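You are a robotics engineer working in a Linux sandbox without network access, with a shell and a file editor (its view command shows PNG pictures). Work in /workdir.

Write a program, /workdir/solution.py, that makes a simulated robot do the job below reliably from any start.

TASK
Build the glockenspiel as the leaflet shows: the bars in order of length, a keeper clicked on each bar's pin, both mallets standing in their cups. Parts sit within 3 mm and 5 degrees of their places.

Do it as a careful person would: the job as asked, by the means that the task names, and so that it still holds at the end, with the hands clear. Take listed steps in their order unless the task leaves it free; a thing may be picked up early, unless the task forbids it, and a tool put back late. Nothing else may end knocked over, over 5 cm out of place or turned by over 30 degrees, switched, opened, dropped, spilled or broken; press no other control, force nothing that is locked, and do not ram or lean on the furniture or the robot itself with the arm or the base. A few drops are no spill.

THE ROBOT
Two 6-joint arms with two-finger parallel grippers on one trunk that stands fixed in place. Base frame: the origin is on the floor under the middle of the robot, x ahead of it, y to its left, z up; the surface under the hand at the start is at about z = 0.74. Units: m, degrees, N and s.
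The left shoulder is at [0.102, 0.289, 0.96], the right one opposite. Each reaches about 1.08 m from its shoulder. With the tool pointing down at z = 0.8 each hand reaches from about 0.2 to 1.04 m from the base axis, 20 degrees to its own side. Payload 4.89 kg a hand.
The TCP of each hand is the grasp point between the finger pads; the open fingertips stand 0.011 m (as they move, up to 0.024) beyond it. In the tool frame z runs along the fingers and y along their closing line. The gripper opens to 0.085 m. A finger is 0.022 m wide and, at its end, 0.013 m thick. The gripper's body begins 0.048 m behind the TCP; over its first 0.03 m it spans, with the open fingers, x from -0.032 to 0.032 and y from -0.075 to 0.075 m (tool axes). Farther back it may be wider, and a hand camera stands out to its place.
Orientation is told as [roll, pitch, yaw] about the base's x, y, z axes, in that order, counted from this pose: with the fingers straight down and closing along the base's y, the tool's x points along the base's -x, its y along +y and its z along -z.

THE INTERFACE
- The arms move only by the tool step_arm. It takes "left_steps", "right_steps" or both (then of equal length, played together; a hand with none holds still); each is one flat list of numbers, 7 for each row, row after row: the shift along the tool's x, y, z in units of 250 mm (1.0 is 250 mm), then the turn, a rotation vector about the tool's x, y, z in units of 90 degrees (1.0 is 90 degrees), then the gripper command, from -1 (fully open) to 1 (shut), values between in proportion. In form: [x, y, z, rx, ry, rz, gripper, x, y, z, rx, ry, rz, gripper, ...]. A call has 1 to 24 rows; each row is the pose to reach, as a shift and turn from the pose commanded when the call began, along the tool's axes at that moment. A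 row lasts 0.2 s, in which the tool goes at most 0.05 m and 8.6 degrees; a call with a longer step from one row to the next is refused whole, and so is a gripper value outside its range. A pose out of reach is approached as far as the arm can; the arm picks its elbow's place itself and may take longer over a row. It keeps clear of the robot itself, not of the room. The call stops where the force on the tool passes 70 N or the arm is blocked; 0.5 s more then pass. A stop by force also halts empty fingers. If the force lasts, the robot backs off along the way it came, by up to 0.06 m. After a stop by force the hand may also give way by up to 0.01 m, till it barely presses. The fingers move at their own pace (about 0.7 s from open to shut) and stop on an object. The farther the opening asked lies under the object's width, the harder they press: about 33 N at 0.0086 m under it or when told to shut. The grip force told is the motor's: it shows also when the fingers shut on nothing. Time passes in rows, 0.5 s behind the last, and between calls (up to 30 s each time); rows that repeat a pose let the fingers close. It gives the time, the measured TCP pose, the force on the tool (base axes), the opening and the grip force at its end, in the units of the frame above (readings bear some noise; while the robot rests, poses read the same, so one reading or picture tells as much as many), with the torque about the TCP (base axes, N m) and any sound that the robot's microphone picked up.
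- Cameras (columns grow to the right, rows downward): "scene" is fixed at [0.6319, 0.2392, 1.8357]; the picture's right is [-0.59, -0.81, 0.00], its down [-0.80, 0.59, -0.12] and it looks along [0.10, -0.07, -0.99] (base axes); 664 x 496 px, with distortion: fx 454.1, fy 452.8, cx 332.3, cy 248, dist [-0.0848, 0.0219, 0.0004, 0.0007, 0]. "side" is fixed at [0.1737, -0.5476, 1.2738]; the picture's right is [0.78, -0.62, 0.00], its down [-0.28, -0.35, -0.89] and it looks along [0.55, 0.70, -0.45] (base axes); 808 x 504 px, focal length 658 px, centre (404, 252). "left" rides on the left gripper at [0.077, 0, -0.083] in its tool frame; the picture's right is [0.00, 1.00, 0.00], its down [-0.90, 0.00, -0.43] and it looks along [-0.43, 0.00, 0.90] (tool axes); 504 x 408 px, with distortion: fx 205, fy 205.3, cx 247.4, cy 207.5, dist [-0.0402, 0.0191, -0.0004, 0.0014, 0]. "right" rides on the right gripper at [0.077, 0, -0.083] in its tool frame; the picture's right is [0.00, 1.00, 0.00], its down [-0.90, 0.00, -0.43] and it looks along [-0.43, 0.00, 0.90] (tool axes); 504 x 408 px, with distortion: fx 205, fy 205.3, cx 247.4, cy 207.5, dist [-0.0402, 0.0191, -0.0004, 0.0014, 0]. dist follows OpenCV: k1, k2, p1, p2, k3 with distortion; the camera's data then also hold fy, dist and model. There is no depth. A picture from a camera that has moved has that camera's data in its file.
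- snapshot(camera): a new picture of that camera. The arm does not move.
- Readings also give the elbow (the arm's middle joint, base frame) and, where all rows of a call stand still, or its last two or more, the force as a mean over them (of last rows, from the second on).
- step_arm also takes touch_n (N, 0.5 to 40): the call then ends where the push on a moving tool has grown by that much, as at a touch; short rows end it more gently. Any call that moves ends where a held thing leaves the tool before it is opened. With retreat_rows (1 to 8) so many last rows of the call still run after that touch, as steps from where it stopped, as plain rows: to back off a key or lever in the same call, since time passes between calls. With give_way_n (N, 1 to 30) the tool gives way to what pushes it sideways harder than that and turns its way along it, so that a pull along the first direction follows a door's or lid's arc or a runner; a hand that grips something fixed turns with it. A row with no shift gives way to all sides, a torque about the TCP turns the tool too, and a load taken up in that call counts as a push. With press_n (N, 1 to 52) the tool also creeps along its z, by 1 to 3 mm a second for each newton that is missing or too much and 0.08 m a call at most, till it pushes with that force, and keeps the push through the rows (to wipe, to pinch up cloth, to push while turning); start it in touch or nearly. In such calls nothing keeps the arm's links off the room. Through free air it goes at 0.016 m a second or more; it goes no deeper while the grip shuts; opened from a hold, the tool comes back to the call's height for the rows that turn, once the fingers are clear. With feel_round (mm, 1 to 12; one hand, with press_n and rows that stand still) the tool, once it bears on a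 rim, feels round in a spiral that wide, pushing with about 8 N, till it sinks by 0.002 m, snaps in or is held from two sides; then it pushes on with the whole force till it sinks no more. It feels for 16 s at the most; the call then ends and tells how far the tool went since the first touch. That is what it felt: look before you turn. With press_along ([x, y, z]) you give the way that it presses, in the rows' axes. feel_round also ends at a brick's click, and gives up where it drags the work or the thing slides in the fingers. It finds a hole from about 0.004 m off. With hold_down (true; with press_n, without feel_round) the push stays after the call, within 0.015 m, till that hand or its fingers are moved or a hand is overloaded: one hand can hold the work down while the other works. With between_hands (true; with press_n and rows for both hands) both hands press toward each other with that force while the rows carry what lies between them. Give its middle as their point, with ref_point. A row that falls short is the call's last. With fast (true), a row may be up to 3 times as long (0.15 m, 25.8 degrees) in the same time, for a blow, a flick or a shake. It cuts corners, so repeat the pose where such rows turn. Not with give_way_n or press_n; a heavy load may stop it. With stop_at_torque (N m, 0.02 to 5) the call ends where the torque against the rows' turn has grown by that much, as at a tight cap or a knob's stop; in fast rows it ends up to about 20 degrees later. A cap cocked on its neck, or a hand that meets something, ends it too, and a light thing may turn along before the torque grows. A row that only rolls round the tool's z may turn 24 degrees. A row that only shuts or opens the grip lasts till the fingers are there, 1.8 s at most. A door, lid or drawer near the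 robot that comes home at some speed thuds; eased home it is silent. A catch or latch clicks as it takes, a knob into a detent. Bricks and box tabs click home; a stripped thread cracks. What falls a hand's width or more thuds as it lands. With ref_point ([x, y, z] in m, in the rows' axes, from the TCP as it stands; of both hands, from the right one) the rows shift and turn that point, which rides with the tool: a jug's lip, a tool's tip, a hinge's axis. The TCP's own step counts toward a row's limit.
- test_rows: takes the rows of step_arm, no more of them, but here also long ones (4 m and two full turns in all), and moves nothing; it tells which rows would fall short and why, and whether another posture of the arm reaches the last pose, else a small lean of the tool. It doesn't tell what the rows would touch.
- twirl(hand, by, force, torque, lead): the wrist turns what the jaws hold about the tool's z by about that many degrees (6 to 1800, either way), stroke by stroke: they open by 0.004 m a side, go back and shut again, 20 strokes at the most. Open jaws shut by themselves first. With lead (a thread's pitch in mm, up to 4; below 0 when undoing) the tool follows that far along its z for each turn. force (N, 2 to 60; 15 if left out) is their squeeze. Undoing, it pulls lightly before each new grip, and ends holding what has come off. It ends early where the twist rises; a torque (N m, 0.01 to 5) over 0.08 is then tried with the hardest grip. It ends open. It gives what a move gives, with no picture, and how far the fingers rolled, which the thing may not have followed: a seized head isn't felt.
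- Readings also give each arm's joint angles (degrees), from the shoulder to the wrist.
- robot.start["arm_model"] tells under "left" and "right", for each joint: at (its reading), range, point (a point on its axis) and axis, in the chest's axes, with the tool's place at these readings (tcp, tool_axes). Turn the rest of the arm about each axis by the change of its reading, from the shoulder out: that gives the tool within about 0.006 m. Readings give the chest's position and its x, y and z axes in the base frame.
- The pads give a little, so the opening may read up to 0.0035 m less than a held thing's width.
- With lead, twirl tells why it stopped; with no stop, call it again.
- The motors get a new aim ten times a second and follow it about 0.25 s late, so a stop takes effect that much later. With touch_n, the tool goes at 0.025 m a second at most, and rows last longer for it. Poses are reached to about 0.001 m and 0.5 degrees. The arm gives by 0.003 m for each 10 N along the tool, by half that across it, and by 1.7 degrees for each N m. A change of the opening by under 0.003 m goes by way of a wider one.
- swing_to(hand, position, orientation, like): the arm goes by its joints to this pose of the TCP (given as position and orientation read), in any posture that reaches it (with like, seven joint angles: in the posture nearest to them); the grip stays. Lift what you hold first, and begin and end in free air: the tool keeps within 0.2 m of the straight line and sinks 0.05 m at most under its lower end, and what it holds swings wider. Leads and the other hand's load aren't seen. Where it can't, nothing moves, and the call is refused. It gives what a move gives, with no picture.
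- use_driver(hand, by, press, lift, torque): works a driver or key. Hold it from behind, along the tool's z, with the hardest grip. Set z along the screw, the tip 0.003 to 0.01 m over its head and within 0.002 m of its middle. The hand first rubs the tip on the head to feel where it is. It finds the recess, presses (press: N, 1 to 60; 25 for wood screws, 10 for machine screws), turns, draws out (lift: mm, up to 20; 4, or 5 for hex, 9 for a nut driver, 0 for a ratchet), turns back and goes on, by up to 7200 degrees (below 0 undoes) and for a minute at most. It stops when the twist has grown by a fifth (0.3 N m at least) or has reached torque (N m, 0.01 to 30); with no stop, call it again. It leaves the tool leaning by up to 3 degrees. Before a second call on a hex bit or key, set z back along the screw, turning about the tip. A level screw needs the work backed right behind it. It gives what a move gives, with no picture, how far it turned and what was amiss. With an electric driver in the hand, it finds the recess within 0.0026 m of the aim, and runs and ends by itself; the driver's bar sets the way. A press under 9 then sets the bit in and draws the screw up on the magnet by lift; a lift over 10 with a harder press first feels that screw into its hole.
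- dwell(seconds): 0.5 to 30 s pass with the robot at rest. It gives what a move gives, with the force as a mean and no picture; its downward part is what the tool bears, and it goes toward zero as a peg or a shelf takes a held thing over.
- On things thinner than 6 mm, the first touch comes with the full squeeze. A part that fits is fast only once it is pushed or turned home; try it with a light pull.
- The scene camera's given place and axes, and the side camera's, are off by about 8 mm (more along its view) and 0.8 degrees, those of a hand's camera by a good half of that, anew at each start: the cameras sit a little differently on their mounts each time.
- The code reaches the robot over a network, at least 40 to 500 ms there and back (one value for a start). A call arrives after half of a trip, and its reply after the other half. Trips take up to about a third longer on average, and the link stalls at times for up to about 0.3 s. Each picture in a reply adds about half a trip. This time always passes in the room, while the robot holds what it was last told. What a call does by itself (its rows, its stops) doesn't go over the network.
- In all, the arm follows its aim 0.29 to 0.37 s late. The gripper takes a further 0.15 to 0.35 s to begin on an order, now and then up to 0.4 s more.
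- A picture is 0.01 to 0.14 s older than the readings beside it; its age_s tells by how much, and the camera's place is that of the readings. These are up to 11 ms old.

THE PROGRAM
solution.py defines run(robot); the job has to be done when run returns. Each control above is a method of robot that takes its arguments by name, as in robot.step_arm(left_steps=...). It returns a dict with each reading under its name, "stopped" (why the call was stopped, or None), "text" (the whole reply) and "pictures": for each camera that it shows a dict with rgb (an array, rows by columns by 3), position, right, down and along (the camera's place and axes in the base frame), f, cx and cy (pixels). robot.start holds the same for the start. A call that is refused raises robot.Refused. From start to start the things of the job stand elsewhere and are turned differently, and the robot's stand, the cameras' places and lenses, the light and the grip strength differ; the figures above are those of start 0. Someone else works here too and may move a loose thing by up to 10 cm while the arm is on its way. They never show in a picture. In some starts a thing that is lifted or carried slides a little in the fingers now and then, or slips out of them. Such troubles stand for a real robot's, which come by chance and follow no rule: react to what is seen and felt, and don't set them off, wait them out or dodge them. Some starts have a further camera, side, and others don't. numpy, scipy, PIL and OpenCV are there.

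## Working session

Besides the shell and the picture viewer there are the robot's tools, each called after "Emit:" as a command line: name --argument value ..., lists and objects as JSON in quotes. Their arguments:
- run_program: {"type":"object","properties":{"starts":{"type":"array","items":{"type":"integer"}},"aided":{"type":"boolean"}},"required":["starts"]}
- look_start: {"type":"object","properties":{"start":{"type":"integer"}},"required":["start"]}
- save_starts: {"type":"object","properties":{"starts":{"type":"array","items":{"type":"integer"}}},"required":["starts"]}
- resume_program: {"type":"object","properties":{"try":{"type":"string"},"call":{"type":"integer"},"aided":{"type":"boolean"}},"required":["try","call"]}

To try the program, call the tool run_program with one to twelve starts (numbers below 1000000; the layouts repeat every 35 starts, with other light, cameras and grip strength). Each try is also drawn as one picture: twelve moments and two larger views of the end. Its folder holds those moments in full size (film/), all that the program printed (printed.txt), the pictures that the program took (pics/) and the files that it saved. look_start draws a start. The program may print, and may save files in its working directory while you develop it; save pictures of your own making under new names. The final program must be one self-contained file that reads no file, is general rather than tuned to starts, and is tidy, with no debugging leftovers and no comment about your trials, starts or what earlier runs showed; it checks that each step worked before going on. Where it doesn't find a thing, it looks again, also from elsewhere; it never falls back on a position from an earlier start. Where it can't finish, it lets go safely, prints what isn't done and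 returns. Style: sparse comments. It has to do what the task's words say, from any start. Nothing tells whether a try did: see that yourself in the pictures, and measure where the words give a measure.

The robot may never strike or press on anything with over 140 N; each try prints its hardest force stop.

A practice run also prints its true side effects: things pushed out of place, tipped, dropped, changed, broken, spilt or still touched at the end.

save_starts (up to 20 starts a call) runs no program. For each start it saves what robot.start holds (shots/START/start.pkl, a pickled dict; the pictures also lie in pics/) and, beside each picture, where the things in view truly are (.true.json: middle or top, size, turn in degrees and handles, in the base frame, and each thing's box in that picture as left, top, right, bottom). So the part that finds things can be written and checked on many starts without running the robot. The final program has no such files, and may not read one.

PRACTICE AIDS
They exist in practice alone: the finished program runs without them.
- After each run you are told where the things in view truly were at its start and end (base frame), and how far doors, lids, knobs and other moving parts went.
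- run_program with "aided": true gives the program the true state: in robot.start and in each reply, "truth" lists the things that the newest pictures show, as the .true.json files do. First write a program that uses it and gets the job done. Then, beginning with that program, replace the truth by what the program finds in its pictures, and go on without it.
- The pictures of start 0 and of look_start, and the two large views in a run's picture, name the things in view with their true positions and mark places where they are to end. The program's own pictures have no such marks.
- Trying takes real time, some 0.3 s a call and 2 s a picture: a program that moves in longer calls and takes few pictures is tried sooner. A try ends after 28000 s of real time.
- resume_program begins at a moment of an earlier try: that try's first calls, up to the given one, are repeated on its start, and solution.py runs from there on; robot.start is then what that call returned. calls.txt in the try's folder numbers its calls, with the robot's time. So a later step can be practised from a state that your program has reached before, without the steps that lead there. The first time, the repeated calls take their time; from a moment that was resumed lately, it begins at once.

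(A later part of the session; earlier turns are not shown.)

```bash
cd /workdir && cat src/i_job.py
```

```text
# ---------------------------------------------------------------- the job

def note(*words):
    pass


class Job:
    SWEEP = [(0.68, 0.06, 0, 15), (0.92, 0.08, -10, 5), (0.92, 0.36, 0, 5), (0.68, 0.36, 0, 15)]

    def __init__(self, robot):
        self.room = Room()
        self.hands = [Hand(robot, "right", self.room), Hand(robot, "left", self.room)]
        self.hands[0].other, self.hands[1].other = self.hands[::-1]
        self.planner = Planner(self.room, self.hands)
        self.pinned, self.searches = [None] * 8, itertools.count()

    # ------------------------------------------------------------ looking

    def sweep(self, hand, variant=0):
        """Pictures of the hand's half of the table; each variant looks from other sides."""
        views = []
        for x, y, yaw, pitch in self.SWEEP:
            views += hand.watch([x, 0.06 + hand.side * (y + 0.04), TABLE_Z], 0.31,
                                (hand.side * (yaw + (0, 70, -70, 130)[variant]), pitch))
        return views

    def calibrate(self, hand, wide):
        bars = [(bar, bar.pose) for bar in self.room.bars if bar.pose]
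        for bar in [] if bars else self.room.bars:
            options = [o for view in wide for o in bar.pattern.search([view], TABLE, bar.height)[:1]]
            score, pose = max(options, key=lambda o: o[0])
            bars += [(bar, pose)] * int(score > 0.6)
        if len(bars) < 3:
            raise Trouble("the bars are not to be seen")
        middle = np.median([pose.p for _, pose in bars], axis=0)
        bars = sorted(bars, key=lambda b: dist(b[1].p, middle))
        views = list(wide)
        for angles in ([(-90, 10), (-25, -15), (35, 20), (95, 0)], [(-60, -10), (0, 25), (65, -10)]):
            views += hand.watch(middle, 0.21, *angles)
            if hand.calibrate(views, [b for b in bars if dist(b[1].p, middle) < 0.2]):
                return views
        raise Trouble(f"the {hand.name} camera could not be calibrated")

    def survey(self):
        room, wide, views, region = self.room, [], [], TABLE
        for hand in self.hands:
            own = self.sweep(hand)
            hand.grey = mat_grey(own)
            for view in own:
                view.adjust(hand.mount, hand.grey)
            views += self.calibrate(hand, own)
            note("calibrated", hand.name, calibrate.info[:3], hand.bias / MM)
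            wide += own
            for bar in room.bars:
                if not bar.pose and room.locate(bar, wide, region):
                    middle = np.median([other.pose.p for other in room.bars if other.pose], axis=0)
                    region = Box([-290, -290, 0], [290, 290, 0], Pose(middle))
        if not room.locate(room.frame, wide):
            self.find(room.frame)
        self.find_furniture(wide)
        for part in room.bars + room.rails + room.mallets:
            if not part.pose or not room.mat.boxes()[0].covers(part.pose.p):
                room.locate(part, wide, room.mat.boxes()[0])
        room.note_racks()
        room.spot_keepers(views)
        for part in room.bars + room.rails + room.mallets:
            if not part.pose:
                self.find(part)
        note("survey", [(t.name, round(getattr(t, "value", 0), 2)) for t in room.things() if getattr(t, "value", 2) < 1.4], len(room.keepers))

    def find_furniture(self, views):
        room, views = self.room, list(views)
        for variant in range(1, 5):
            if room.locate_mat(views):
                break
            if variant == 4:
                raise Trouble("the mat is not to be seen")
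            views += [view for hand in self.hands for view in self.sweep(hand, variant)]
        for thing, spot in ((room.leaflet, [0.17, 0, 0]), (room.basket, [0.03, 0.47, 0.03])):
            for yaw in (0, 45, -45):
                if yaw or thing is room.basket:
                    views += self.watch(room.mat.pose(spot), 0.33, (yaw, 15))
                if room.locate_beside(thing, views):
                    break

    def watch(self, target, distance, *angles):
        """Pictures of a place, by the hand that is better placed for it."""
        def awkward(hand):
            far = dist(target[:2], hand.kin.points[0, :2] + [0, 0.13 * hand.side])
            return (far > 0.8) * far + 0.05 * (dist(hand.aim.p, hand.home.p) < 0.02) - bool(hand.load)
        for hand in sorted(self.hands, key=awkward):
            views = hand.watch(target, distance, *angles)
            if views:
                return views
        raise Trouble("no camera gets to see the place")

    def look_round(self, point, distance):
        return self.watch(self.room.surface(point), distance, (-75, -8), (0, 32), (75, -8))

    def find(self, part):
        """Looks for a part round its last place, then on the whole table."""
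        room, loose = self.room, isinstance(part, Stick)
        last = part.pose and part.pose(part.middle)
        for search in range(last is None, 3):
            part.pose = None
            if search:
                views, region = [view for hand in self.hands for view in self.sweep(hand, search - 1)], TABLE
            else:
                views, region = self.look_round(last, 0.21 if loose else 0.3), Box([-210] * 3, [210] * 3, Pose(last))
            if not room.locate(part, views, region, loose):
                continue
            if loose and (search or dist(part.pose(part.middle)[:2], last[:2]) > 0.05):
                views = self.watch(part.pose(part.middle), 0.2, (-75, -8), (0, 32), (75, -8))
            if room.settle(part, views) if loose else room.refit(part, self.look_round(part.pose.p, 0.25)):
                part.astray = False
                note("found", part.name, search, part.pose, part.fit.share, getattr(part, "marks", ""))
                return
        part.pose = None
        raise Trouble(f"the {part.name} is not to be seen")

    def check_frame(self, views, hiding=()):
        """Keeps the frame and what sits on it up to date; False if it has moved."""
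        room, whole = self.room, Shape()
        group = [part for part in [*room.bars, room.frame, *room.rails] if part.fitted or part is room.frame]
        places = {part: room.frame.pose.inv() @ part.pose for part in room.things() if part.fitted or part in group}
        for part in group:
            whole.include(part.shape, places[part])
        before = room.frame.pose
        fit = Fit(whole, before, views, freedom(1.5, 1.5, 1.0, rz=0.4), hiding=room.hiding(room.frame, *group) + list(hiding))
        pose = fit.pose
        note("frame", fit.share, fit.count, fit.change[:3] / MM)
        try:
            if fit.share < 0.53 and fit.count > 20:
                pose = before
                for part in set(places) - {group[0]}:
                    part.pose = None
                self.find(group[0])
                pose = group[0].pose @ places[group[0]].inv()
        finally:
            for part, place in places.items():
                part.pose = flat(*pose.p[:2], np.clip(pose.p[2], MAT_Z - 1.5 * MM, MAT_Z + 1.5 * MM), pose.yaw) @ place
        for rail in room.rails:
            if rail.fitted:
                room.refit(rail, views, freedom(0.5, 0.7, rz=0.2), hiding, finely=True)
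        return same(before, room.frame.pose, 2 * MM, 1.0)

    # ------------------------------------------------------------ moving parts

    def seize(self, part, plan):
        """Shuts a hand on a part, after a last look at it."""
        hand, grip, planned = plan.hand, plan.grip, part.pose
        hand.opening, hand.plan = grip.opening, plan
        self.planner.failed.append(planned @ grip.tool)
        hand.travel(withdrawn(planned @ grip.tool, 0.03, grip.axial))
        part.astray = True
        if not self.room.recheck(part, hand.look()):
            raise Trouble(f"the {part.name} is not where it was")
        note("pre", part.name, part.fit.share, planned.inv() @ part.pose)
        if not same(planned, part.pose, 3 * MM, 3):
            self.planner.failed.pop()
            raise Trouble(f"the {part.name} has moved")
        pick = part.pose @ grip.tool
        hand.move(withdrawn(pick, 0.015, grip.axial), speed=0.06)
        if hand.lower(pick, 5, 0.02) > 2.5 * MM:
            hand.move(withdrawn(pick, 0.03, grip.axial), speed=0.06)
            raise Trouble(f"the fingers met something at the {part.name}")
        hand.take(part, grip)
        self.planner.failed.pop()
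        part.astray = False
        note("took", hand.width, grip.tool.inv() @ hand.hold.inv())

    def fetch(self, part, plan):
        hand, grip = plan.hand, plan.grip
        self.seize(part, plan)
        pick = hand.aim
        if not hand.move(withdrawn(pick, 0.03 if grip.axial else 0.014, grip.axial), speed=0.025, touch_n=8):
            self.planner.failed.append(pick)
            hand.move(pick, speed=0.025, touch_n=8)
            hand.release(grip.opening, grip.axial)
            part.astray = True
            raise Trouble(f"the {part.name} is stuck")

    def hover(self, hand, seat, height):
        """Carries the load to a height over its seat, and sees how it lies in the fingers by then."""
        part = hand.load
        for _ in range(4):
            hand.travel((seat() @ hand.hold.inv()).raised(height))
            view, before = hand.look(), hand.hold
            if isinstance(part, Stick):
                held = hand.pose @ hand.hold
                fits = [Fit(part.shape, held, [view], spread, reaches, pivot=hand.pose) for spread, reaches in
                        ((freedom(1, 0.4, 0.3, 0.1, 0.2, 0.4), NARROW), (freedom(5, 0.5, 4, 0.2, 4, 0.5), (9, *WIDE)))]
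                slid = fits[1].closeness > fits[0].closeness + 0.14 and not same(fits[0].pose, fits[1].pose, 2 * MM, 1.5)
                fit = fits[slid]
                note("held", slid, [(f.share, f.closeness, f.count, f.change[:3] / MM, np.degrees(f.change[3:])) for f in fits])
                if fit.share > 0.45:
                    hand.hold = hand.pose.inv() @ fit.pose
            if self.check_frame([view], part.boxes(hand.pose @ hand.hold)) and same(before, hand.hold, 2.5 * MM, 2):
                return seat() @ hand.hold.inv()
        raise Trouble(f"the {part.name} does not come to rest over its place")

    def insert(self, hand, place, above, depth, radius=4):
        """Threads the load on from `above` its place down to `depth` over it."""
        hand.steady(place.raised(above))
        note("steady", (hand.pose.p - place.p) / MM)
        left = hand.lower(place.raised(depth - 1 * MM), 4)
        note("lowered", left, hand.force)
        if left > 3.5 * MM:
            left = hand.lower(place.raised(depth - 1 * MM), 8)
            note("lowered again", left, hand.force)
        if left > 3.5 * MM:
            hand.feel(9, radius)
            left = hand.pose.p[2] - place.p[2] - depth + MM
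            note("felt", left, (hand.pose.p - place.p) / MM, hand.stopped)
        if left > 3.5 * MM:
            hand.move(hand.aim.at_height(place.p[2] + above + 3 * MM), speed=0.04)
            raise Trouble(f"the {hand.load.name} does not go on")

    def set_down(self, plan):
        hand, (first, *rest), part = plan.hand, plan.way, plan.hand.load
        hand.travel(first.raised(0.013))
        hand.lower(first, 3, 0.02)
        note("set down", (hand.pose.p - first.p) / MM, hand.force)
        if rest:
            hand.move(*rest, speed=0.025, touch_n=15)
            note("pivoted", (hand.pose.p - rest[-1].p) / MM, hand.force, hand.width)
        hand.release(plan.opening)
        part.astray = True
        if isinstance(part, Stick):
            part.pose = plan.site.raised(0.005) @ Pose(-part.middle)

    def put_away(self, hand):
        """Lays what the hand holds on the mat."""
        part = hand.load
        ways = keeper_ways if isinstance(part, Keeper) else stick_ways
        plan = self.planner.plan(part, [hand.plan.grip], self.planner.free_sites(part, hand.pose.p), ways, 0.01)
        if plan:
            self.set_down(plan)
        else:
            hand.lower(hand.aim.at_height(TABLE_Z + 0.02), 3, 0.025)
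            hand.release(hand.held_width + 0.01)
            part.astray = True

    def loose_plan(self, part, ignore=None):
        grips = [*loose_grips(part), *(pin_grips(part) if part in self.room.rails else ())]
        if part in self.room.bars and abs(part.roll()) > 160:
            grips += flip_grips(part)
        return self.planner.plan(part, grips, self.planner.free_sites(part, part.pose(part.middle)), stick_ways, 0.012, ignore=ignore)

    def lay_out(self, part):
        """Gets a stick out of a narrow place, or nearer to lying face up."""
        room, own = self.room, Solids(part.boxes())
        if plan := self.loose_plan(part):
            note("lay out", part.name, plan.hand.name, self.planner.cost, part.pose @ plan.grip.tool, plan.way[0], len(plan.way))
            self.fetch(part, plan)
            return self.set_down(plan)
        for other in room.bars + room.rails + room.mallets:
            if (other is not part and other.pose and not other.fitted and own.gap(Pose(), Solids(other.boxes())) < 0.03
                    and self.loose_plan(part, other) and (plan := self.loose_plan(other))):
                note("lay out other", other.name)
                self.fetch(other, plan)
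                self.set_down(plan)
                return self.find(other)
        shove = self.planner.shove(part)
        part.astray = True
        if not shove:
            raise Trouble(f"no hand gets at the {part.name}")
        hand, start, stop = shove
        note("shove", start, stop)
        hand.opening = 0.0
        hand.travel(start.raised(0.02))
        if hand.lower(start, 4, 0.02) < 3 * MM:
            hand.move(stop, speed=0.025, touch_n=6)
            part.pose = part.pose.shifted(hand.pose.p - start.p)
        hand.move(hand.aim.shifted(4 * MM * unit(start.p - stop.p)), hand.aim.raised(0.03), speed=0.06)

    def grasp(self, part, grips, seats, spread):
        """Gets a stick into a hand that can bring it to one of the seats; None if it sits there already."""
        grips = list(grips)
        for hand in self.hands:
            if hand.load is part:
                return hand
        for _ in range(6):
            if part.astray or not part.pose:
                self.find(part)
            if part in self.room.rails:
                part.pose = min((part.pose, part.turned(part.pose, 180)), key=seats[0][1].turn_to)
            plan = part.pose.tilt < 32 and self.planner.plan(part, grips, seats, spread=spread, limit=60)
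            if plan:
                note("plan", part.name, plan.hand.name, self.planner.cost, plan.grip.tool)
                self.fetch(part, plan)
                return plan.hand
            self.lay_out(part)
        raise Trouble(f"no hand gets the {part.name} to its place")

    def confirm(self, part, seat, views):
        """Checks that a part sits in its place; if it does not seem to, it will be looked for."""
        part.pose = seat
        hiding = self.room.hiding(part, self.room.frame)
        fit = Fit(part.shape, seat, views, freedom(3, 3, 2, 1.5, 1.5, 3), hiding=hiding)
        note("confirm", part.name, fit.share, fit.count, fit.change[:3] / MM, np.degrees(fit.change[3:]))
        part.fitted = fit.share > 0.55 and same(seat, fit.pose.raised(-0.3 * fit.change[2]), 2.8 * MM, 3.5)
        part.astray = not part.fitted
        if part.fitted:
            self.room.refit(part, views, freedom(2, 2, rz=1), finely=True)

    def confirm_mallet(self, i, views):
        """Checks that a mallet stands upright in its cup; one that leans there keeps the pose in which it is seen."""
        room, seat = self.room, self.mallet_seat(i)
        mallet = room.mallets[i]
        starts = [seat] + [seat @ Pose(R=about(about(AHEAD, way) @ UP, 3)) for way in range(0, 360, 45)]
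        hiding = room.near(seat.p, 0.25, mallet, room.mat, room.frame)
        fit = best_fit(mallet.shape, starts, views, freedom(1, 1, 1.5, 1, 1), hiding)
        lean = angle(fit.pose.R[:, 0], UP)
        note("mallet", i, fit.share, lean, (fit.pose(mallet.middle) - seat(mallet.middle)) / MM)
        mallet.astray = fit.share < 0.5
        mallet.fitted = not mallet.astray and lean < 1.4
        if not mallet.astray:
            mallet.pose = fit.pose

    def landed(self, part, seat):
        """Looks for a part that went astray; True if it sits in its place."""
        if part.astray and not any(hand.load for hand in self.hands):
            self.find(part)
            if part in self.room.rails:
                part.pose = min((part.pose, part.turned(part.pose, 180)), key=seat.turn_to)
            part.fitted = same(part.pose, seat, 2.5 * MM, 3.5)
            if part.fitted:
                part.pose = flat(*part.pose.p[:2], seat.p[2], part.pose.yaw)
        return part.fitted

    # ------------------------------------------------------------ the leaflet's steps

    def mount_rail(self, i):
        room = self.room
        rail, seat = room.rails[i], lambda: room.frame.pose @ RAIL_SEATS[i]
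        if self.landed(rail, seat()):
            return
        hand = self.grasp(rail, rail_grips(), [(0, seat())], 6 * MM)
        self.insert(hand, self.hover(hand, seat, 0.018), 0.0115, 0)
        hand.release(0.022)
        views = hand.watch(seat().p, 0.2, (0, 5))
        self.check_frame(views, rail.boxes())
        self.confirm(rail, seat(), views)

    def pin(self, i, rail=0):
        """Where the pin of a bar stands on the red rail's underside, or the same place on the green rail."""
        return self.room.rails[rail].pose(AHEAD * PINS["red"][i] * MM)

    def bar_seat(self, i):
        return flat(*self.pin(i), bearing(self.pin(i) - self.pin(i, 1))) @ Pose(np.array([-BAR_HOLE[i], 0, BAR_TOP]) * MM)

    def lay_bar(self, i):
        bar, seat = self.room.bars[i], lambda: self.bar_seat(i)
        if self.landed(bar, seat()):
            return
        hand = self.grasp(bar, bar_grips(), [(0, seat().raised(0.012))], 6 * MM)
        place = self.hover(hand, seat, 0.022)
        # The fingers are too thick for the gaps, so they stop above the other bars.
        drop = seat().p[2] + 2.4 * MM - Solids(finger_boxes(hand.width)).lowest(place)
        self.insert(hand, place, 0.017, min(drop, 0.0125))
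        hand.release(0.033)
        self.confirm(bar, seat(), [hand.look()])

    def look_at_keeper(self, keeper):
        """Looks closely at a keeper; if it is gone, notes those round about. False if it is gone."""
        room, astray = self.room, keeper.astray
        if astray:
            room.shadows.clear()
            keeper.pose, spot = None, keeper.pose.p
            keeper.pose = Pose(room.surface(spot) + 6 * MM * UP)
        spot, turn = keeper.pose.p, (0, 0, 40, -40)[keeper.tries % 4]
        views = self.watch(spot, 0.135, (turn - 50, -10), (turn + 50, -10))
        found = room.examine(keeper, views)
        note("keeper", found, keeper.pose, [(round(o[0], 2), o[1], round(o[2].pose.yaw)) for o in keeper.options[:4]], keeper.options[0][2].share)
        if not found:
            room.keepers.remove(keeper)
            room.shadows += [spot] * (not astray and not keeper.tries)
        known = set(room.keepers)
        room.spot_keepers(views, anywhere=astray and not found)
        if astray and not found:
            if set(room.keepers) <= known:
                room.spot_keepers(self.look_round(spot, 0.27), anywhere=True)
            for other in set(room.keepers) - known:
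                other.urgent = True
        return found

    def next_keeper(self):
        """A loose keeper, freshly looked at; one that was just handled comes first, an awkward one last."""
        room = self.room
        for _ in range(4):
            while loose := [k for k in room.keepers if not k.fitted and k.tries < 9]:
                keeper = min(loose, key=lambda k: dist(k.pose.p, [0.78, 0.15, MAT_Z]) + 2 * (k.tries // 5) - (k.astray or k.urgent))
                if self.look_at_keeper(keeper):
                    keeper.tries += 1
                    return keeper
            search = next(self.searches) % 4
            if search == 3:
                room.shadows.clear()
            room.spot_keepers([view for hand in self.hands for view in self.sweep(hand, search)], anywhere=search > 0)
            for keeper in room.keepers:
                keeper.tries -= 2 * (keeper.tries > 8)
        raise Trouble("no loose keeper is to be seen")

    def draw_out(self, keeper):
        """Draws a keeper out of a corner in which no grip fits."""
        stroke = self.planner.drag(keeper)
        keeper.tries += 2 if stroke else 4
        if not stroke:
            raise Trouble("no hand gets at a keeper")
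        hand, start, stop = stroke
        note("drag", keeper.pose, start, stop)
        hand.opening, keeper.astray = 0.0, True
        hand.travel(start.raised(0.015))
        if 1 * MM < hand.lower(start.raised(-0.004), 2, 0.008) < 7 * MM:
            hand.play(hand.path([hand.aim.shifted(stop.p - start.p)], 0.015), press_n=3)
        note("dragged", hand.pose, hand.force)
        keeper.pose = keeper.pose.shifted((stop.p - start.p) / 2)
        hand.move(hand.aim.raised(0.025), speed=0.06)

    def stand_up(self, keeper):
        """Gets a keeper out of a narrow place, or nearer to standing closed end up."""
        square, sites = self.room.mat.pose.yaw, self.planner.free_sites(keeper, keeper.pose.p)
        plan = self.planner.plan(keeper, [*keeper_grips(keeper, square), *tight_grips(keeper, square)], sites, keeper_ways, 0.01)
        if not plan:
            return self.draw_out(keeper)
        note("stage", plan.hand.name, self.planner.cost, keeper.pose @ plan.grip.tool, plan.way[0])
        self.fetch(keeper, plan)
        self.set_down(plan)

    def grasp_keeper(self, seats):
        """Gets a keeper into a hand, closed end up; one that lies otherwise is set up on the mat first."""
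        def level(keeper, grip):
            return [(0, [flat(0, 0, 0, -bearing(np.cross(grip.tool.R[:, 1], UP))) @ grip.tool])]
        for hand in self.hands:
            if hand.load:
                return hand
        for _ in range(6):
            keeper = self.next_keeper()
            grips = keeper_grips(keeper, self.room.mat.pose.yaw)
            plan = keeper.tilt == 0 and self.planner.plan(keeper, grips, seats, level, limit=45)
            if plan:
                note("plan keeper", plan.hand.name, self.planner.cost, keeper.pose @ plan.grip.tool, plan.way[0])
                self.fetch(keeper, plan)
                return plan.hand
            self.stand_up(keeper)
        raise Trouble("a keeper does not stand up")

    def click_keeper(self, i):
        seat = lambda yaw: flat(*self.pin(i) + UP * KEEPER_SEAT * MM, yaw)
        hand = self.grasp_keeper([(abs(abs(yaw) - 85) / 30, seat(yaw)) for yaw in (90, -90, 60, -60, 30, -30, 0, 120, -120)])
        keeper, plan = hand.load, hand.plan
        yaw = (plan.way[0] @ plan.grip.tool.inv()).yaw
        place = self.hover(hand, lambda: seat(yaw), 0.013)
        hand.steady(place.raised(0.0085))
        note("steady", (hand.pose.p - place.p) / MM)
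        hand.lower(place.raised(-0.003), 7, 0.008)
        note("lowered", (hand.pose.p - place.p) / MM, hand.force)
        if "snap" not in hand.text:
            hand.feel(14, 5)
            note("felt", (hand.pose.p - place.p) / MM, hand.stopped)
        if "snap" not in hand.text and hand.move(hand.aim.at_height(place.p[2] + 0.013), speed=0.006, touch_n=3):
            self.put_away(hand)
            raise Trouble("a keeper did not click")
        hand.release(0.019)
        keeper.rest(0, seat(0))
        keeper.fitted, self.pinned[i] = True, keeper

    def mallet_seat(self, i, yaw=0.0):
        return self.room.frame.pose @ Pose(CUPS[i] - UP * 0.028, about(UP, yaw) @ about(LEFT, -90))

    def straighten(self, mallet, seat):
        """Takes a mallet that leans in its cup by the ball and sets it upright."""
        mallet.pose, mallet.astray = Pose(mallet.pose.p, rot(between(UP, mallet.pose.R[:, 0])) @ seat.R), True
        plan = self.planner.plan(mallet, ball_grips(), [(0, seat)])
        if not plan:
            raise Trouble("no hand gets at the leaning mallet")
        hand = plan.hand
        self.seize(mallet, plan)
        hand.move((seat @ hand.hold.inv()).at_height(hand.aim.p[2]), speed=0.01, touch_n=3)
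        hand.release(plan.grip.opening)

    def stand_mallet(self, i):
        mallet, seat = self.room.mallets[i], self.mallet_seat(i)
        if mallet.astray and not any(hand.load for hand in self.hands):
            self.confirm_mallet(i, self.watch(seat(mallet.middle), 0.3, (-40, -10), (40, -10)))
            if mallet.fitted:
                return
        if mallet.pose and not mallet.astray and angle(mallet.pose.R[:, 0], UP) < 10:
            self.straighten(mallet, seat)
        else:
            seats = [(abs(yaw) / 10, self.mallet_seat(i, yaw)) for yaw in (0, 25, -25, 50, -50, 80)]
            hand = self.grasp(mallet, mallet_grips(), seats, 10 * MM)
            yaw = wrap(bearing(-hand.plan.site.R[:, 2]) - self.room.frame.pose.yaw)
            self.insert(hand, self.hover(hand, lambda: self.mallet_seat(i, yaw), 0.036), 0.031, 0)
            hand.release(0.024, axial=True)
        mallet.pose, mallet.fitted = self.mallet_seat(i), True

    def inspect(self):
        """Looks at all that sits on the frame and could still have been disturbed."""
        room, frame = self.room, self.room.frame
        standing = any(mallet.fitted for mallet in room.mallets)
        spots = [[0, -0.17, 0.1]] if standing else []
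        views = [view for spot in [*spots, [0, -0.07, 0.05], [0, 0.07, 0.05]]
                 for view in self.watch(frame.pose(spot), 0.3 if standing else 0.2, (0, 5))]
        self.check_frame(views)
        seats = [(rail, frame.pose @ seat) for rail, seat in zip(room.rails, RAIL_SEATS) if not any(b.fitted for b in room.bars)]
        seats += [(bar, self.bar_seat(i)) for i, bar in enumerate(room.bars) if bar.fitted and not self.pinned[i]]
        for part, seat in seats:
            if part.fitted:
                self.confirm(part, seat, views)
        for i, mallet in enumerate(room.mallets):
            if mallet.fitted:
                self.confirm_mallet(i, views)
        for i, keeper in enumerate(self.pinned):
            if keeper:
                note("pinned", i, room.blackness(keeper.pose.p, views))
            if keeper and min(room.blackness(keeper.pose.p, views), default=0) > 0.9:
                keeper.fitted, keeper.astray, self.pinned[i] = False, True, None

    def open_steps(self):
        """What is still to do, in the leaflet's order: words, action, number and whether it can be taken yet."""
        room = self.room
        based = all(rail.fitted for rail in room.rails)
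        return ([(f"mount the {r.name}", self.mount_rail, i, True) for i, r in enumerate(room.rails) if not r.fitted]
                + [(f"lay the {b.name}", self.lay_bar, i, based) for i, b in enumerate(room.bars) if not b.fitted]
                + [(f"click a keeper on the {b.name}", self.click_keeper, i, b.fitted)
                   for i, b in enumerate(room.bars) if not self.pinned[i]]
                + [(f"stand mallet {i + 1} in its cup", self.stand_mallet, i, all(b.fitted for b in room.bars))
                   for i, m in enumerate(room.mallets) if not m.fitted])

    def empty_hands(self):
        for hand in self.hands:
            if hand.load:
                self.put_away(hand)

    def work(self):
        """Tries each step till it works, and inspects the work after each kind of step."""
        self.survey()
        tries, last, held = collections.Counter(), None, 0
        while True:
            step = next(((action, i) for _, action, i, ready in self.open_steps() if ready and tries[action, i] < 12), None)
            if last and (not step or step[0] != last[0]):
                step = (self.inspect,)
            if not step:
                return
            tries[step] += 1
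            try:
                if held > 1 or step != last:
                    self.empty_hands()
                note("state", step[0].__name__, step[1:])
                step[0](*step[1:])
            except Trouble as trouble:
                print(f"Setback: {trouble}.")
            held = (held + 1) * any(hand.load for hand in self.hands)
            last = step if step[1:] else None

    def leave(self):
        """Lets go of what is held and takes both hands out of the way."""
        for action in (self.empty_hands, *(hand.park for hand in self.hands)):
            try:
                action()
            except Trouble as trouble:
                print(f"Setback: {trouble}.")


def run(robot):
    job = Job(robot)
    try:
        job.work()
    except Trouble as trouble:
        print(f"Giving up: {trouble}.")
    job.leave()
    left = [words for words, *_ in job.open_steps()]
    print("Not done: " + "; ".join(left) + "." if left else "The glockenspiel is built.")
```

```bash
cd /workdir && cat src/a_base.py src/b_arm.py src/g_hand.py
```

```text
"""Builds the glockenspiel: two rails, eight bars, eight keepers, two mallets."""
import collections
import itertools

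import cv2
import numpy as np
from scipy.optimize import least_squares
from scipy.spatial.transform import Rotation

MM = 0.001
AHEAD, LEFT, UP = np.eye(3)
DOWNWARD = np.diag([-1.0, 1.0, -1.0])


class Trouble(Exception):
    """A step did not work."""


# ---------------------------------------------------------------- geometry

def unit(v):
    v = np.asarray(v, float)
    return v / np.maximum(np.linalg.norm(v, axis=-1, keepdims=True), 1e-12)


def dist(a, b=0.0):
    return float(np.linalg.norm(np.subtract(a, b)))


def rot(vector):
    return cv2.Rodrigues(np.array(vector, float))[0]


def rotvec(R):
    return Rotation.from_matrix(R).as_rotvec()


def about(axis, degrees):
    return rot(unit(axis) * np.radians(degrees))


def between(a, b):
    """Rotation vector of the shortest turn from direction a to direction b."""
    a, b = unit(a), unit(b)
    c = np.cross(a, b)
    if dist(c) < 1e-9 and a @ b < 0:
        return np.pi * unit(np.cross(a, [0.6, 0.8, 0.0]))
    return unit(c) * np.arctan2(dist(c), a @ b)


def angle(a, b):
    return float(np.degrees(np.arccos(np.clip(unit(a) @ unit(b), -1, 1))))


def wrap(degrees, period=360.0):
    return (degrees + period / 2) % period - period / 2


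def bearing(v):
    return float(np.degrees(np.arctan2(v[1], v[0])))


class Pose:
    def __init__(self, p=(0, 0, 0), R=np.eye(3)):
        self.p, self.R = np.array(p, float), np.array(R, float)

    def __matmul__(self, other):
        return Pose(self.R @ other.p + self.p, self.R @ other.R)

    def __call__(self, points):
        return np.asarray(points, float) @ self.R.T + self.p

    def inv(self):
        return Pose(-self.R.T @ self.p, self.R.T)

    def shifted(self, by):
        return Pose(self.p + by, self.R)

    def raised(self, by):
        return self.shifted(UP * by)

    def at_height(self, z):
        return self.raised(z - self.p[2])

    def nudged(self, x):
        """Shifted by x[:3] and turned by x[3:] in its own axes."""
        return self @ Pose(x[:3], rot(x[3:6]))

    def turn_to(self, other):
        return float(np.degrees(dist(rotvec(self.R.T @ other.R))))

    @property
    def yaw(self):
        return bearing(self.R[:, 0])

    @property
    def tilt(self):
        return angle(self.R[:, 2], UP)


def flat(x, y, z, yaw=0.0):
    return Pose([x, y, z], about(UP, yaw))


def tool_axes(yaw=0.0, pitch=0.0):
    """Fingers down, turned by yaw; a positive pitch lifts the camera, a negative one lowers it."""
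    return about(UP, yaw) @ about(LEFT, pitch) @ DOWNWARD


def withdrawn(tool, by, axial=False):
    """The tool moved upward in the plane of its pads, or (axial) twice as far back along its fingers."""
    closing = tool.R[:, 1]
    return tool.shifted(by * (-2 * tool.R[:, 2] if axial else unit(UP - closing[2] * closing)))


def same(a, b, shift=0.5 * MM, turn=0.5):
    return dist(a.p, b.p) < shift and a.turn_to(b) < turn


# ---------------------------------------------------------------- arms

class Kinematics:
    JOINTS = [0, 1, 3, 4, 5, 6]

    def __init__(self, model, chest):
        pick = lambda key: np.array(model[key], float)[self.JOINTS]
        self.zero, self.limits = pick("at"), pick("range")
        self.points, self.axes = chest(pick("point")), unit(pick("axis")) @ chest.R.T
        axes = np.array(model["tool_axes"], float).T
        self.tool = chest @ Pose(model["tcp"], Rotation.from_matrix(axes).as_matrix())

    def forward(self, q):
        T, points, axes = Pose(), [], []
        for turn, point, axis in zip(np.radians(q - self.zero), self.points, self.axes):
            points.append(T(point))
            axes.append(T.R @ axis)
            R = rot(axis * turn)
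            T = T @ Pose(point - R @ point, R)
        return T @ self.tool, np.array(points), np.array(axes)

    def solve(self, goal, elbow=9.0):
        """Joint angles for a pose with the elbow up, or None."""
        q = self.zero.copy()
        out = goal.p - 0.24 * goal.R[:, 2] - self.points[0]
        if dist(out) > 0.94:
            return None
        swing = wrap(bearing(out) - bearing(self.tool.p - self.points[0]))
        q[0] += swing * self.axes[0, 2]
        for step in range(40):
            T, points, axes = self.forward(q)
            if step == 0:
                spin = rotvec(T.R.T @ rot(between(goal.R[:, 2], T.R[:, 2])) @ goal.R)[2]
                q[5] += np.degrees(spin) * np.sign(axes[5] @ T.R[:, 2])
                continue
            error = np.r_[goal.p - T.p, 0.3 * rotvec(goal.R @ T.R.T)]
            if dist(error) < 3e-4:
                q[5] = wrap(q[5])
                inside = (q > self.limits[:, 0] + 4).all() and (q < self.limits[:, 1] - 4).all()
                return q if inside and q[2] > elbow and 20 < q[4] < 160 else None
            J = np.vstack([np.cross(axes, T.p - points).T, 0.3 * axes.T])
            change = np.degrees(J.T @ np.linalg.solve(J @ J.T + 2e-5 * np.eye(6), error))
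            q += change * min(1.0, 25.0 / np.abs(change).max())
            q[2] = max(q[2], 3.0)
        return None


class Arm:
    FULL = 0.085

    def __init__(self, robot, name):
        self.robot, self.name = robot, name
        start = robot.start
        chest = Pose(start["chest position"], np.array(start["chest axes"], float).T)
        self.kin = Kinematics(start["arm_model"][name], chest)
        self.side = 1 if name == "left" else -1
        self.bias = np.zeros(3)
        self.note(start)
        self.aim = self.pose
        self.opening = self.FULL if self.width > 0.08 else self.width

    def note(self, reply):
        read = lambda key: reply[f"{self.name}_{key}"]
        R = Rotation.from_euler("xyz", read("orientation"), degrees=True).as_matrix() @ DOWNWARD
        self.pose = Pose(read("position") + self.bias, R)
        self.force = np.array(read("force"), float)
        self.width, self.squeeze = read("gripper_width"), read("finger_force")
        self.joints = np.array(read("joint angles"), float)[Kinematics.JOINTS]
        self.stopped, self.text = reply["stopped"], reply["text"]

    def reaches(self, pose, elbow=9.0):
        return self.kin.solve(pose, elbow) is not None

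    def _heading(self, pose, q):
        """Lean and yaw of the tool, the yaw unwrapped as the wrist has to turn."""
        lean = between(-UP, pose.R[:, 2])
        yaw = bearing((rot(lean).T @ pose.R @ DOWNWARD)[:, 0])
        wrist = self.side * (q[5] - q[0])
        return np.r_[lean, np.radians(wrist + wrap(yaw - wrist))]

    def path(self, stops, speed=0.2, turning=38.0, ease=True):
        """The rows from the commanded pose through the stops, slowing down at the end."""
        rows, here = [], self.aim
        heading = self._heading(here, self.joints)
        for stop in stops:
            q = self.kin.solve(stop, 4)
            if q is None:
                raise Trouble(f"the {self.name} hand does not reach {stop.p.round(3)}")
            goal = self._heading(stop, q)
            turn = np.degrees(dist(goal[:3], heading[:3]) + abs(goal[3] - heading[3]))
            n = int(np.ceil(5 * max(dist(stop.p, here.p) / speed, turn / turning, 0.01)))
            shares = list(np.arange(1, n + 1) / n)
            if ease and stop is stops[-1] and (dist(stop.p, here.p) / n > 8 * MM or turn / n > 2):
                shares[-1:] = [1 - 0.35 / n, 1 - 0.08 / n, 1.0]
            for s in shares:
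                h = heading + s * (goal - heading)
                rows.append(Pose(here.p + s * (stop.p - here.p), rot(h[:3]) @ rot(UP * h[3]) @ DOWNWARD))
            here, heading = stop, goal
        return rows

    def play(self, rows, **options):
        """Runs the rows; False if the call ended early."""
        grip = float(np.clip(1 - 2 * self.opening / self.FULL, -1, 1))
        while rows:
            part, rows, steps = rows[:24], rows[24:], []
            for row in part:
                change = self.aim.inv() @ row
                steps += [*(change.p / 0.25), *(rotvec(change.R) / (np.pi / 2)), grip]
            self.note(self.robot.step_arm(**{f"{self.name}_steps": [float(s) for s in steps]}, **options))
            self.aim = part[-1]
            if self.stopped or "out of reach" in self.text or "press_n" in options:
                self.aim = self.pose
                return False
        # The commanded pose is not told; in free air the readings scatter about it.
        off = self.aim.inv() @ self.pose
        if dist(self.force) < 3:
            share = 1.0 if dist(off.p) > 5 * MM else 0.25
            self.aim = self.aim.nudged(share * np.r_[off.p, rotvec(off.R)])
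        return True

    def move(self, *stops, speed=0.2, turning=38.0, **options):
        return self.play(self.path(stops, speed, turning), **options)

    def grip(self, opening):
        self.opening = opening
        self.play([self.aim])


# ---------------------------------------------------------------- a hand with its camera

class Body(Solids):
    """A hand's boxes and its wrist, which stands out toward the shoulder and hangs low when the tool leans that way."""

    def __init__(self, arm, boxes):
        super().__init__(boxes)
        self.shoulder, self.side = arm.kin.points[0], arm.side
        self.housings = Solids([Box([-175, -42, -42], [45, 42, 42]), Box([-145, 0, -45], [-55, 190 * arm.side, 45])])

    def wrist(self, pose):
        centre = pose([0, 0, -0.24])
        out = (centre - self.shoulder)[:2]
        across = about(UP, bearing(out) + self.side * np.degrees(0.135 / dist(out))) @ LEFT
        along = unit(np.cross(pose.R[:, 2], across))
        return Pose(centre, np.c_[along, across, np.cross(along, across)])

    def gap(self, pose, other, far=0.04):
        return min(super().gap(pose, other, far), self.housings.gap(self.wrist(pose), other, far))

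    def lowest(self, pose):
        return min(super().lowest(pose), self.housings.lowest(self.wrist(pose)))


class Hand(Arm):
    """An arm that keeps clear of what the room holds, and knows what it carries."""

    def __init__(self, robot, name, room):
        self.load, self.hold, self.held_width, self.plan = None, None, 0.0, None
        super().__init__(robot, name)
        self.room, self.other = room, None
        self.mount, self.grey = Pose(), (150, 150, 150)
        self.home = Pose([0.43, 0.5 * self.side, 1.03], tool_axes())

    def look(self):
        picture = self.robot.snapshot(camera=self.name)["pictures"][self.name]
        return View(picture, self.mount, self.grey, self.pose, finger_boxes(self.width))

    def calibrate(self, views, landmarks):
        """Finds how the camera sits, and how far the told tool position is from the camera's world."""
        good = calibrate(views, landmarks)
        self.mount = views[0].mount
        A = np.vstack([np.c_[np.eye(3), view.tool.R] for view in views] + [0.3 * np.eye(3, 6)[2:]])
        b = np.concatenate([view.given.p - view.tool.p for view in views] + [[0]])
        shift = np.linalg.lstsq(A, b, rcond=None)[0][:3]
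        self.bias, self.pose, self.aim = self.bias + shift, self.pose.shifted(shift), self.aim.shifted(shift)
        for view in views:
            view.tool = view.tool.shifted(shift)
            view.adjust(self.mount, self.grey)
        return good

    def body(self):
        load = self.load.boxes(self.hold) if self.load else []
        return Body(self, hand_boxes(self.width if load else min(self.width, self.opening), self.opening) + load)

    def route(self, goal):
        """Stops on a clear way to a pose. A load stays low, so that a fall does little harm."""
        body, things, step = self.body(), self.room.solids(), 8 * MM
        floor, margin = (MAT_Z + 0.016, 0.011) if self.load else (MAT_Z + 0.066, 0.02)
        for end in (self.aim, goal):
            margin = np.clip(0.9 * max(body.gap(end.raised(h), things) for h in (0, 0.03, 0.06)), 3 * MM, margin)
        best = (np.inf, None)
        for margin, back in itertools.product((margin, max(margin / 2, 3 * MM)), (0, 0.07, 0.16)):
            if best[1] and not back:
                break
            vias = [end.shifted(-back * AHEAD) for end in (self.aim, goal) if back]
            if best[0] < max(self.aim.p[2], goal.p[2], 0.85) + 0.05 or not all(self.reaches(via, 4) for via in vias):
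                continue
            rows = [self.aim, *self.path([*vias, goal], 0.075, 20, ease=False)]
            own = np.array([row.p[2] for row in rows])
            z = np.ceil((own + floor - [body.lowest(row) for row in rows]) / step) * step
            for i, row in enumerate(rows):
                while body.gap(row.at_height(z[i]), things) < margin:
                    z[i] += step
            i = np.arange(len(z))
            z = (z - 3 * step * np.maximum(np.abs(i[:, None] - i) - 1, 0)).max(1)
            z = np.maximum(z, own * (not self.load or i % i[-1] == 0))
            z = np.minimum(np.maximum.accumulate(z), np.maximum.accumulate(z[::-1])[::-1])
            rows = [row.at_height(height) for row, height in zip(rows, z)]
            bends = np.abs(np.diff([row.p for row in rows], 2, axis=0)).max(1, initial=0) > 0.7 * MM
            stops = [*itertools.compress(rows, [z[0] > own[0], *bends, z[-1] > own[-1]]), goal]
            cost = z.max() + 0.3 * back
            if (cost < best[0] and all(body.gap(row, things) > 0.8 * margin for row in rows[1:-1])
                    and all(self.reaches(stop, 4) for stop in stops)):
                best = (cost, stops)
        if not best[1]:
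            raise Trouble(f"there is no clear way for the {self.name} hand")
        return best[1]

    def travel(self, goal):
        self.other.park()
        near = dist(goal.p[:2], self.aim.p[:2]) < 5 * MM and goal.turn_to(self.aim) < 4
        if not self.move(*([goal] if near else self.route(goal)), speed=0.13 if self.load else 0.22):
            raise Trouble(f"the {self.name} hand was stopped on its way")

    def park(self):
        if dist(self.aim.p, self.home.p) > 0.02:
            self.move(*self.route(self.home), speed=0.22)

    def viewpoint(self, target, distance, yaw, pitch, used):
        """A pose near the one asked for, with as free a sight of the target as can be had, unlike those used."""
        body, things, options = self.body(), self.room.solids(), []
        outward = np.cross(unit((target - self.kin.points[0]) * [1, 1, 0]), UP)
        walls = [box for box in self.room.near(target, distance) if box.distance(target) > 4 * MM]
        points = target + np.vstack([barrel((0, 8))[::5, [1, 2, 0]], -3 * UP]) * MM
        points = points[[all(box.distance(point) > 0 for box in walls) for point in points]]
        ways = itertools.product((0, 20, -20, 45, -45, 80, -80), (0, 12, 24, 36), (0, 20, -20), (1, 1.25, 1.6))
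        for turn, lean, raised, farther in ways:
            R = about(outward, lean) @ tool_axes(yaw + turn, pitch + raised)
            sight = R @ unit([-0.3, 0, 0.95])
            if sight[2] < -0.6:
                alike = sum(max(0.0, 25 - angle(sight, pose.R @ [-0.3, 0, 0.95])) for pose in used)
                cost = abs(turn) + 1.5 * lean + abs(raised) + 90 * farther + 3 * alike
                options.append((cost, target - sight * distance * farther, R))
        eyes = np.repeat([eye for _, eye, _ in options], len(points), axis=0)
        hidden = np.zeros(len(eyes), bool)
        for box in walls:
            hidden |= box.hides(eyes, np.tile(points, (len(options), 1)))
        costs = [cost for cost, _, _ in options] + 55 * hidden.reshape(len(options), -1).sum(1)
        for _, eye, R in (options[i] for i in np.argsort(costs)):
            pose = Pose(eye - R @ [0.077, 0, -0.083], R)
            if (body.gap(pose, things) > 0.012 and body.lowest(pose) > MAT_Z + 0.016
                    and self.reaches(pose) and self.reaches(pose.at_height(max(0.86, pose.p[2])))):
                return pose
        return None

    def watch(self, target, distance, *angles):
        """Pictures of a place, from each (yaw, pitch) that can be had."""
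        poses, views = [], []
        for yaw, pitch in angles:
            poses += filter(None, [self.viewpoint(np.array(target), distance, yaw, pitch, poses)])
        while poses:
            poses.sort(key=self.aim.turn_to)
            self.travel(poses.pop(0))
            views.append(self.look())
        return views

    def steady(self, goal, within=0.7 * MM):
        """Goes to a pose close by, and again if the tool comes to rest beside it."""
        for _ in range(3):
            if not self.move(goal, speed=0.025, touch_n=5) or dist(self.pose.p[:2], goal.p[:2]) < within:
                break
            self.aim = self.aim.shifted(0.3 * (self.pose.p - self.aim.p))

    def lower(self, goal, force=5.0, speed=0.012):
        """Goes down till it is there or touches; gives the height that is left."""
        self.move(goal, speed=speed, touch_n=force)
        return self.pose.p[2] - goal.p[2]

    def feel(self, force, radius):
        """Feels for a hole straight below and pushes in."""
        self.play([self.aim] * 2, press_n=force, feel_round=radius, press_along=list(map(float, -self.aim.R[2])))

    def take(self, part, grip):
        """Shuts the fingers, which centre the part between them."""
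        self.grip(0.0)
        if abs(self.width - grip.width) > grip.tolerance:
            self.release(grip.opening, grip.axial)
            raise Trouble(f"the fingers missed the {part.name}")
        off = self.pose.inv() @ part.pose @ grip.tool
        self.hold = Pose(off.p * [1, 0, 1], rot(rotvec(off.R) * [0, 1, 0])) @ grip.tool.inv()
        self.load, self.held_width, part.pose = part, self.width, None

    def note(self, reply):
        super().note(reply)
        if self.load and ("left the tool" in (self.stopped or "") or self.width < self.held_width - 5 * MM):
            part, self.load = self.load, None
            part.pose, part.astray, self.aim = self.pose @ self.hold, True, self.pose
            self.opening = self.held_width + 6 * MM
            raise Trouble(f"the {part.name} slipped out")

    def release(self, opening, axial=False):
        if self.load:
            self.load.pose, self.load = self.pose @ self.hold, None
        self.grip(opening)
        self.move(withdrawn(self.aim, 0.025, axial), speed=0.08)
```

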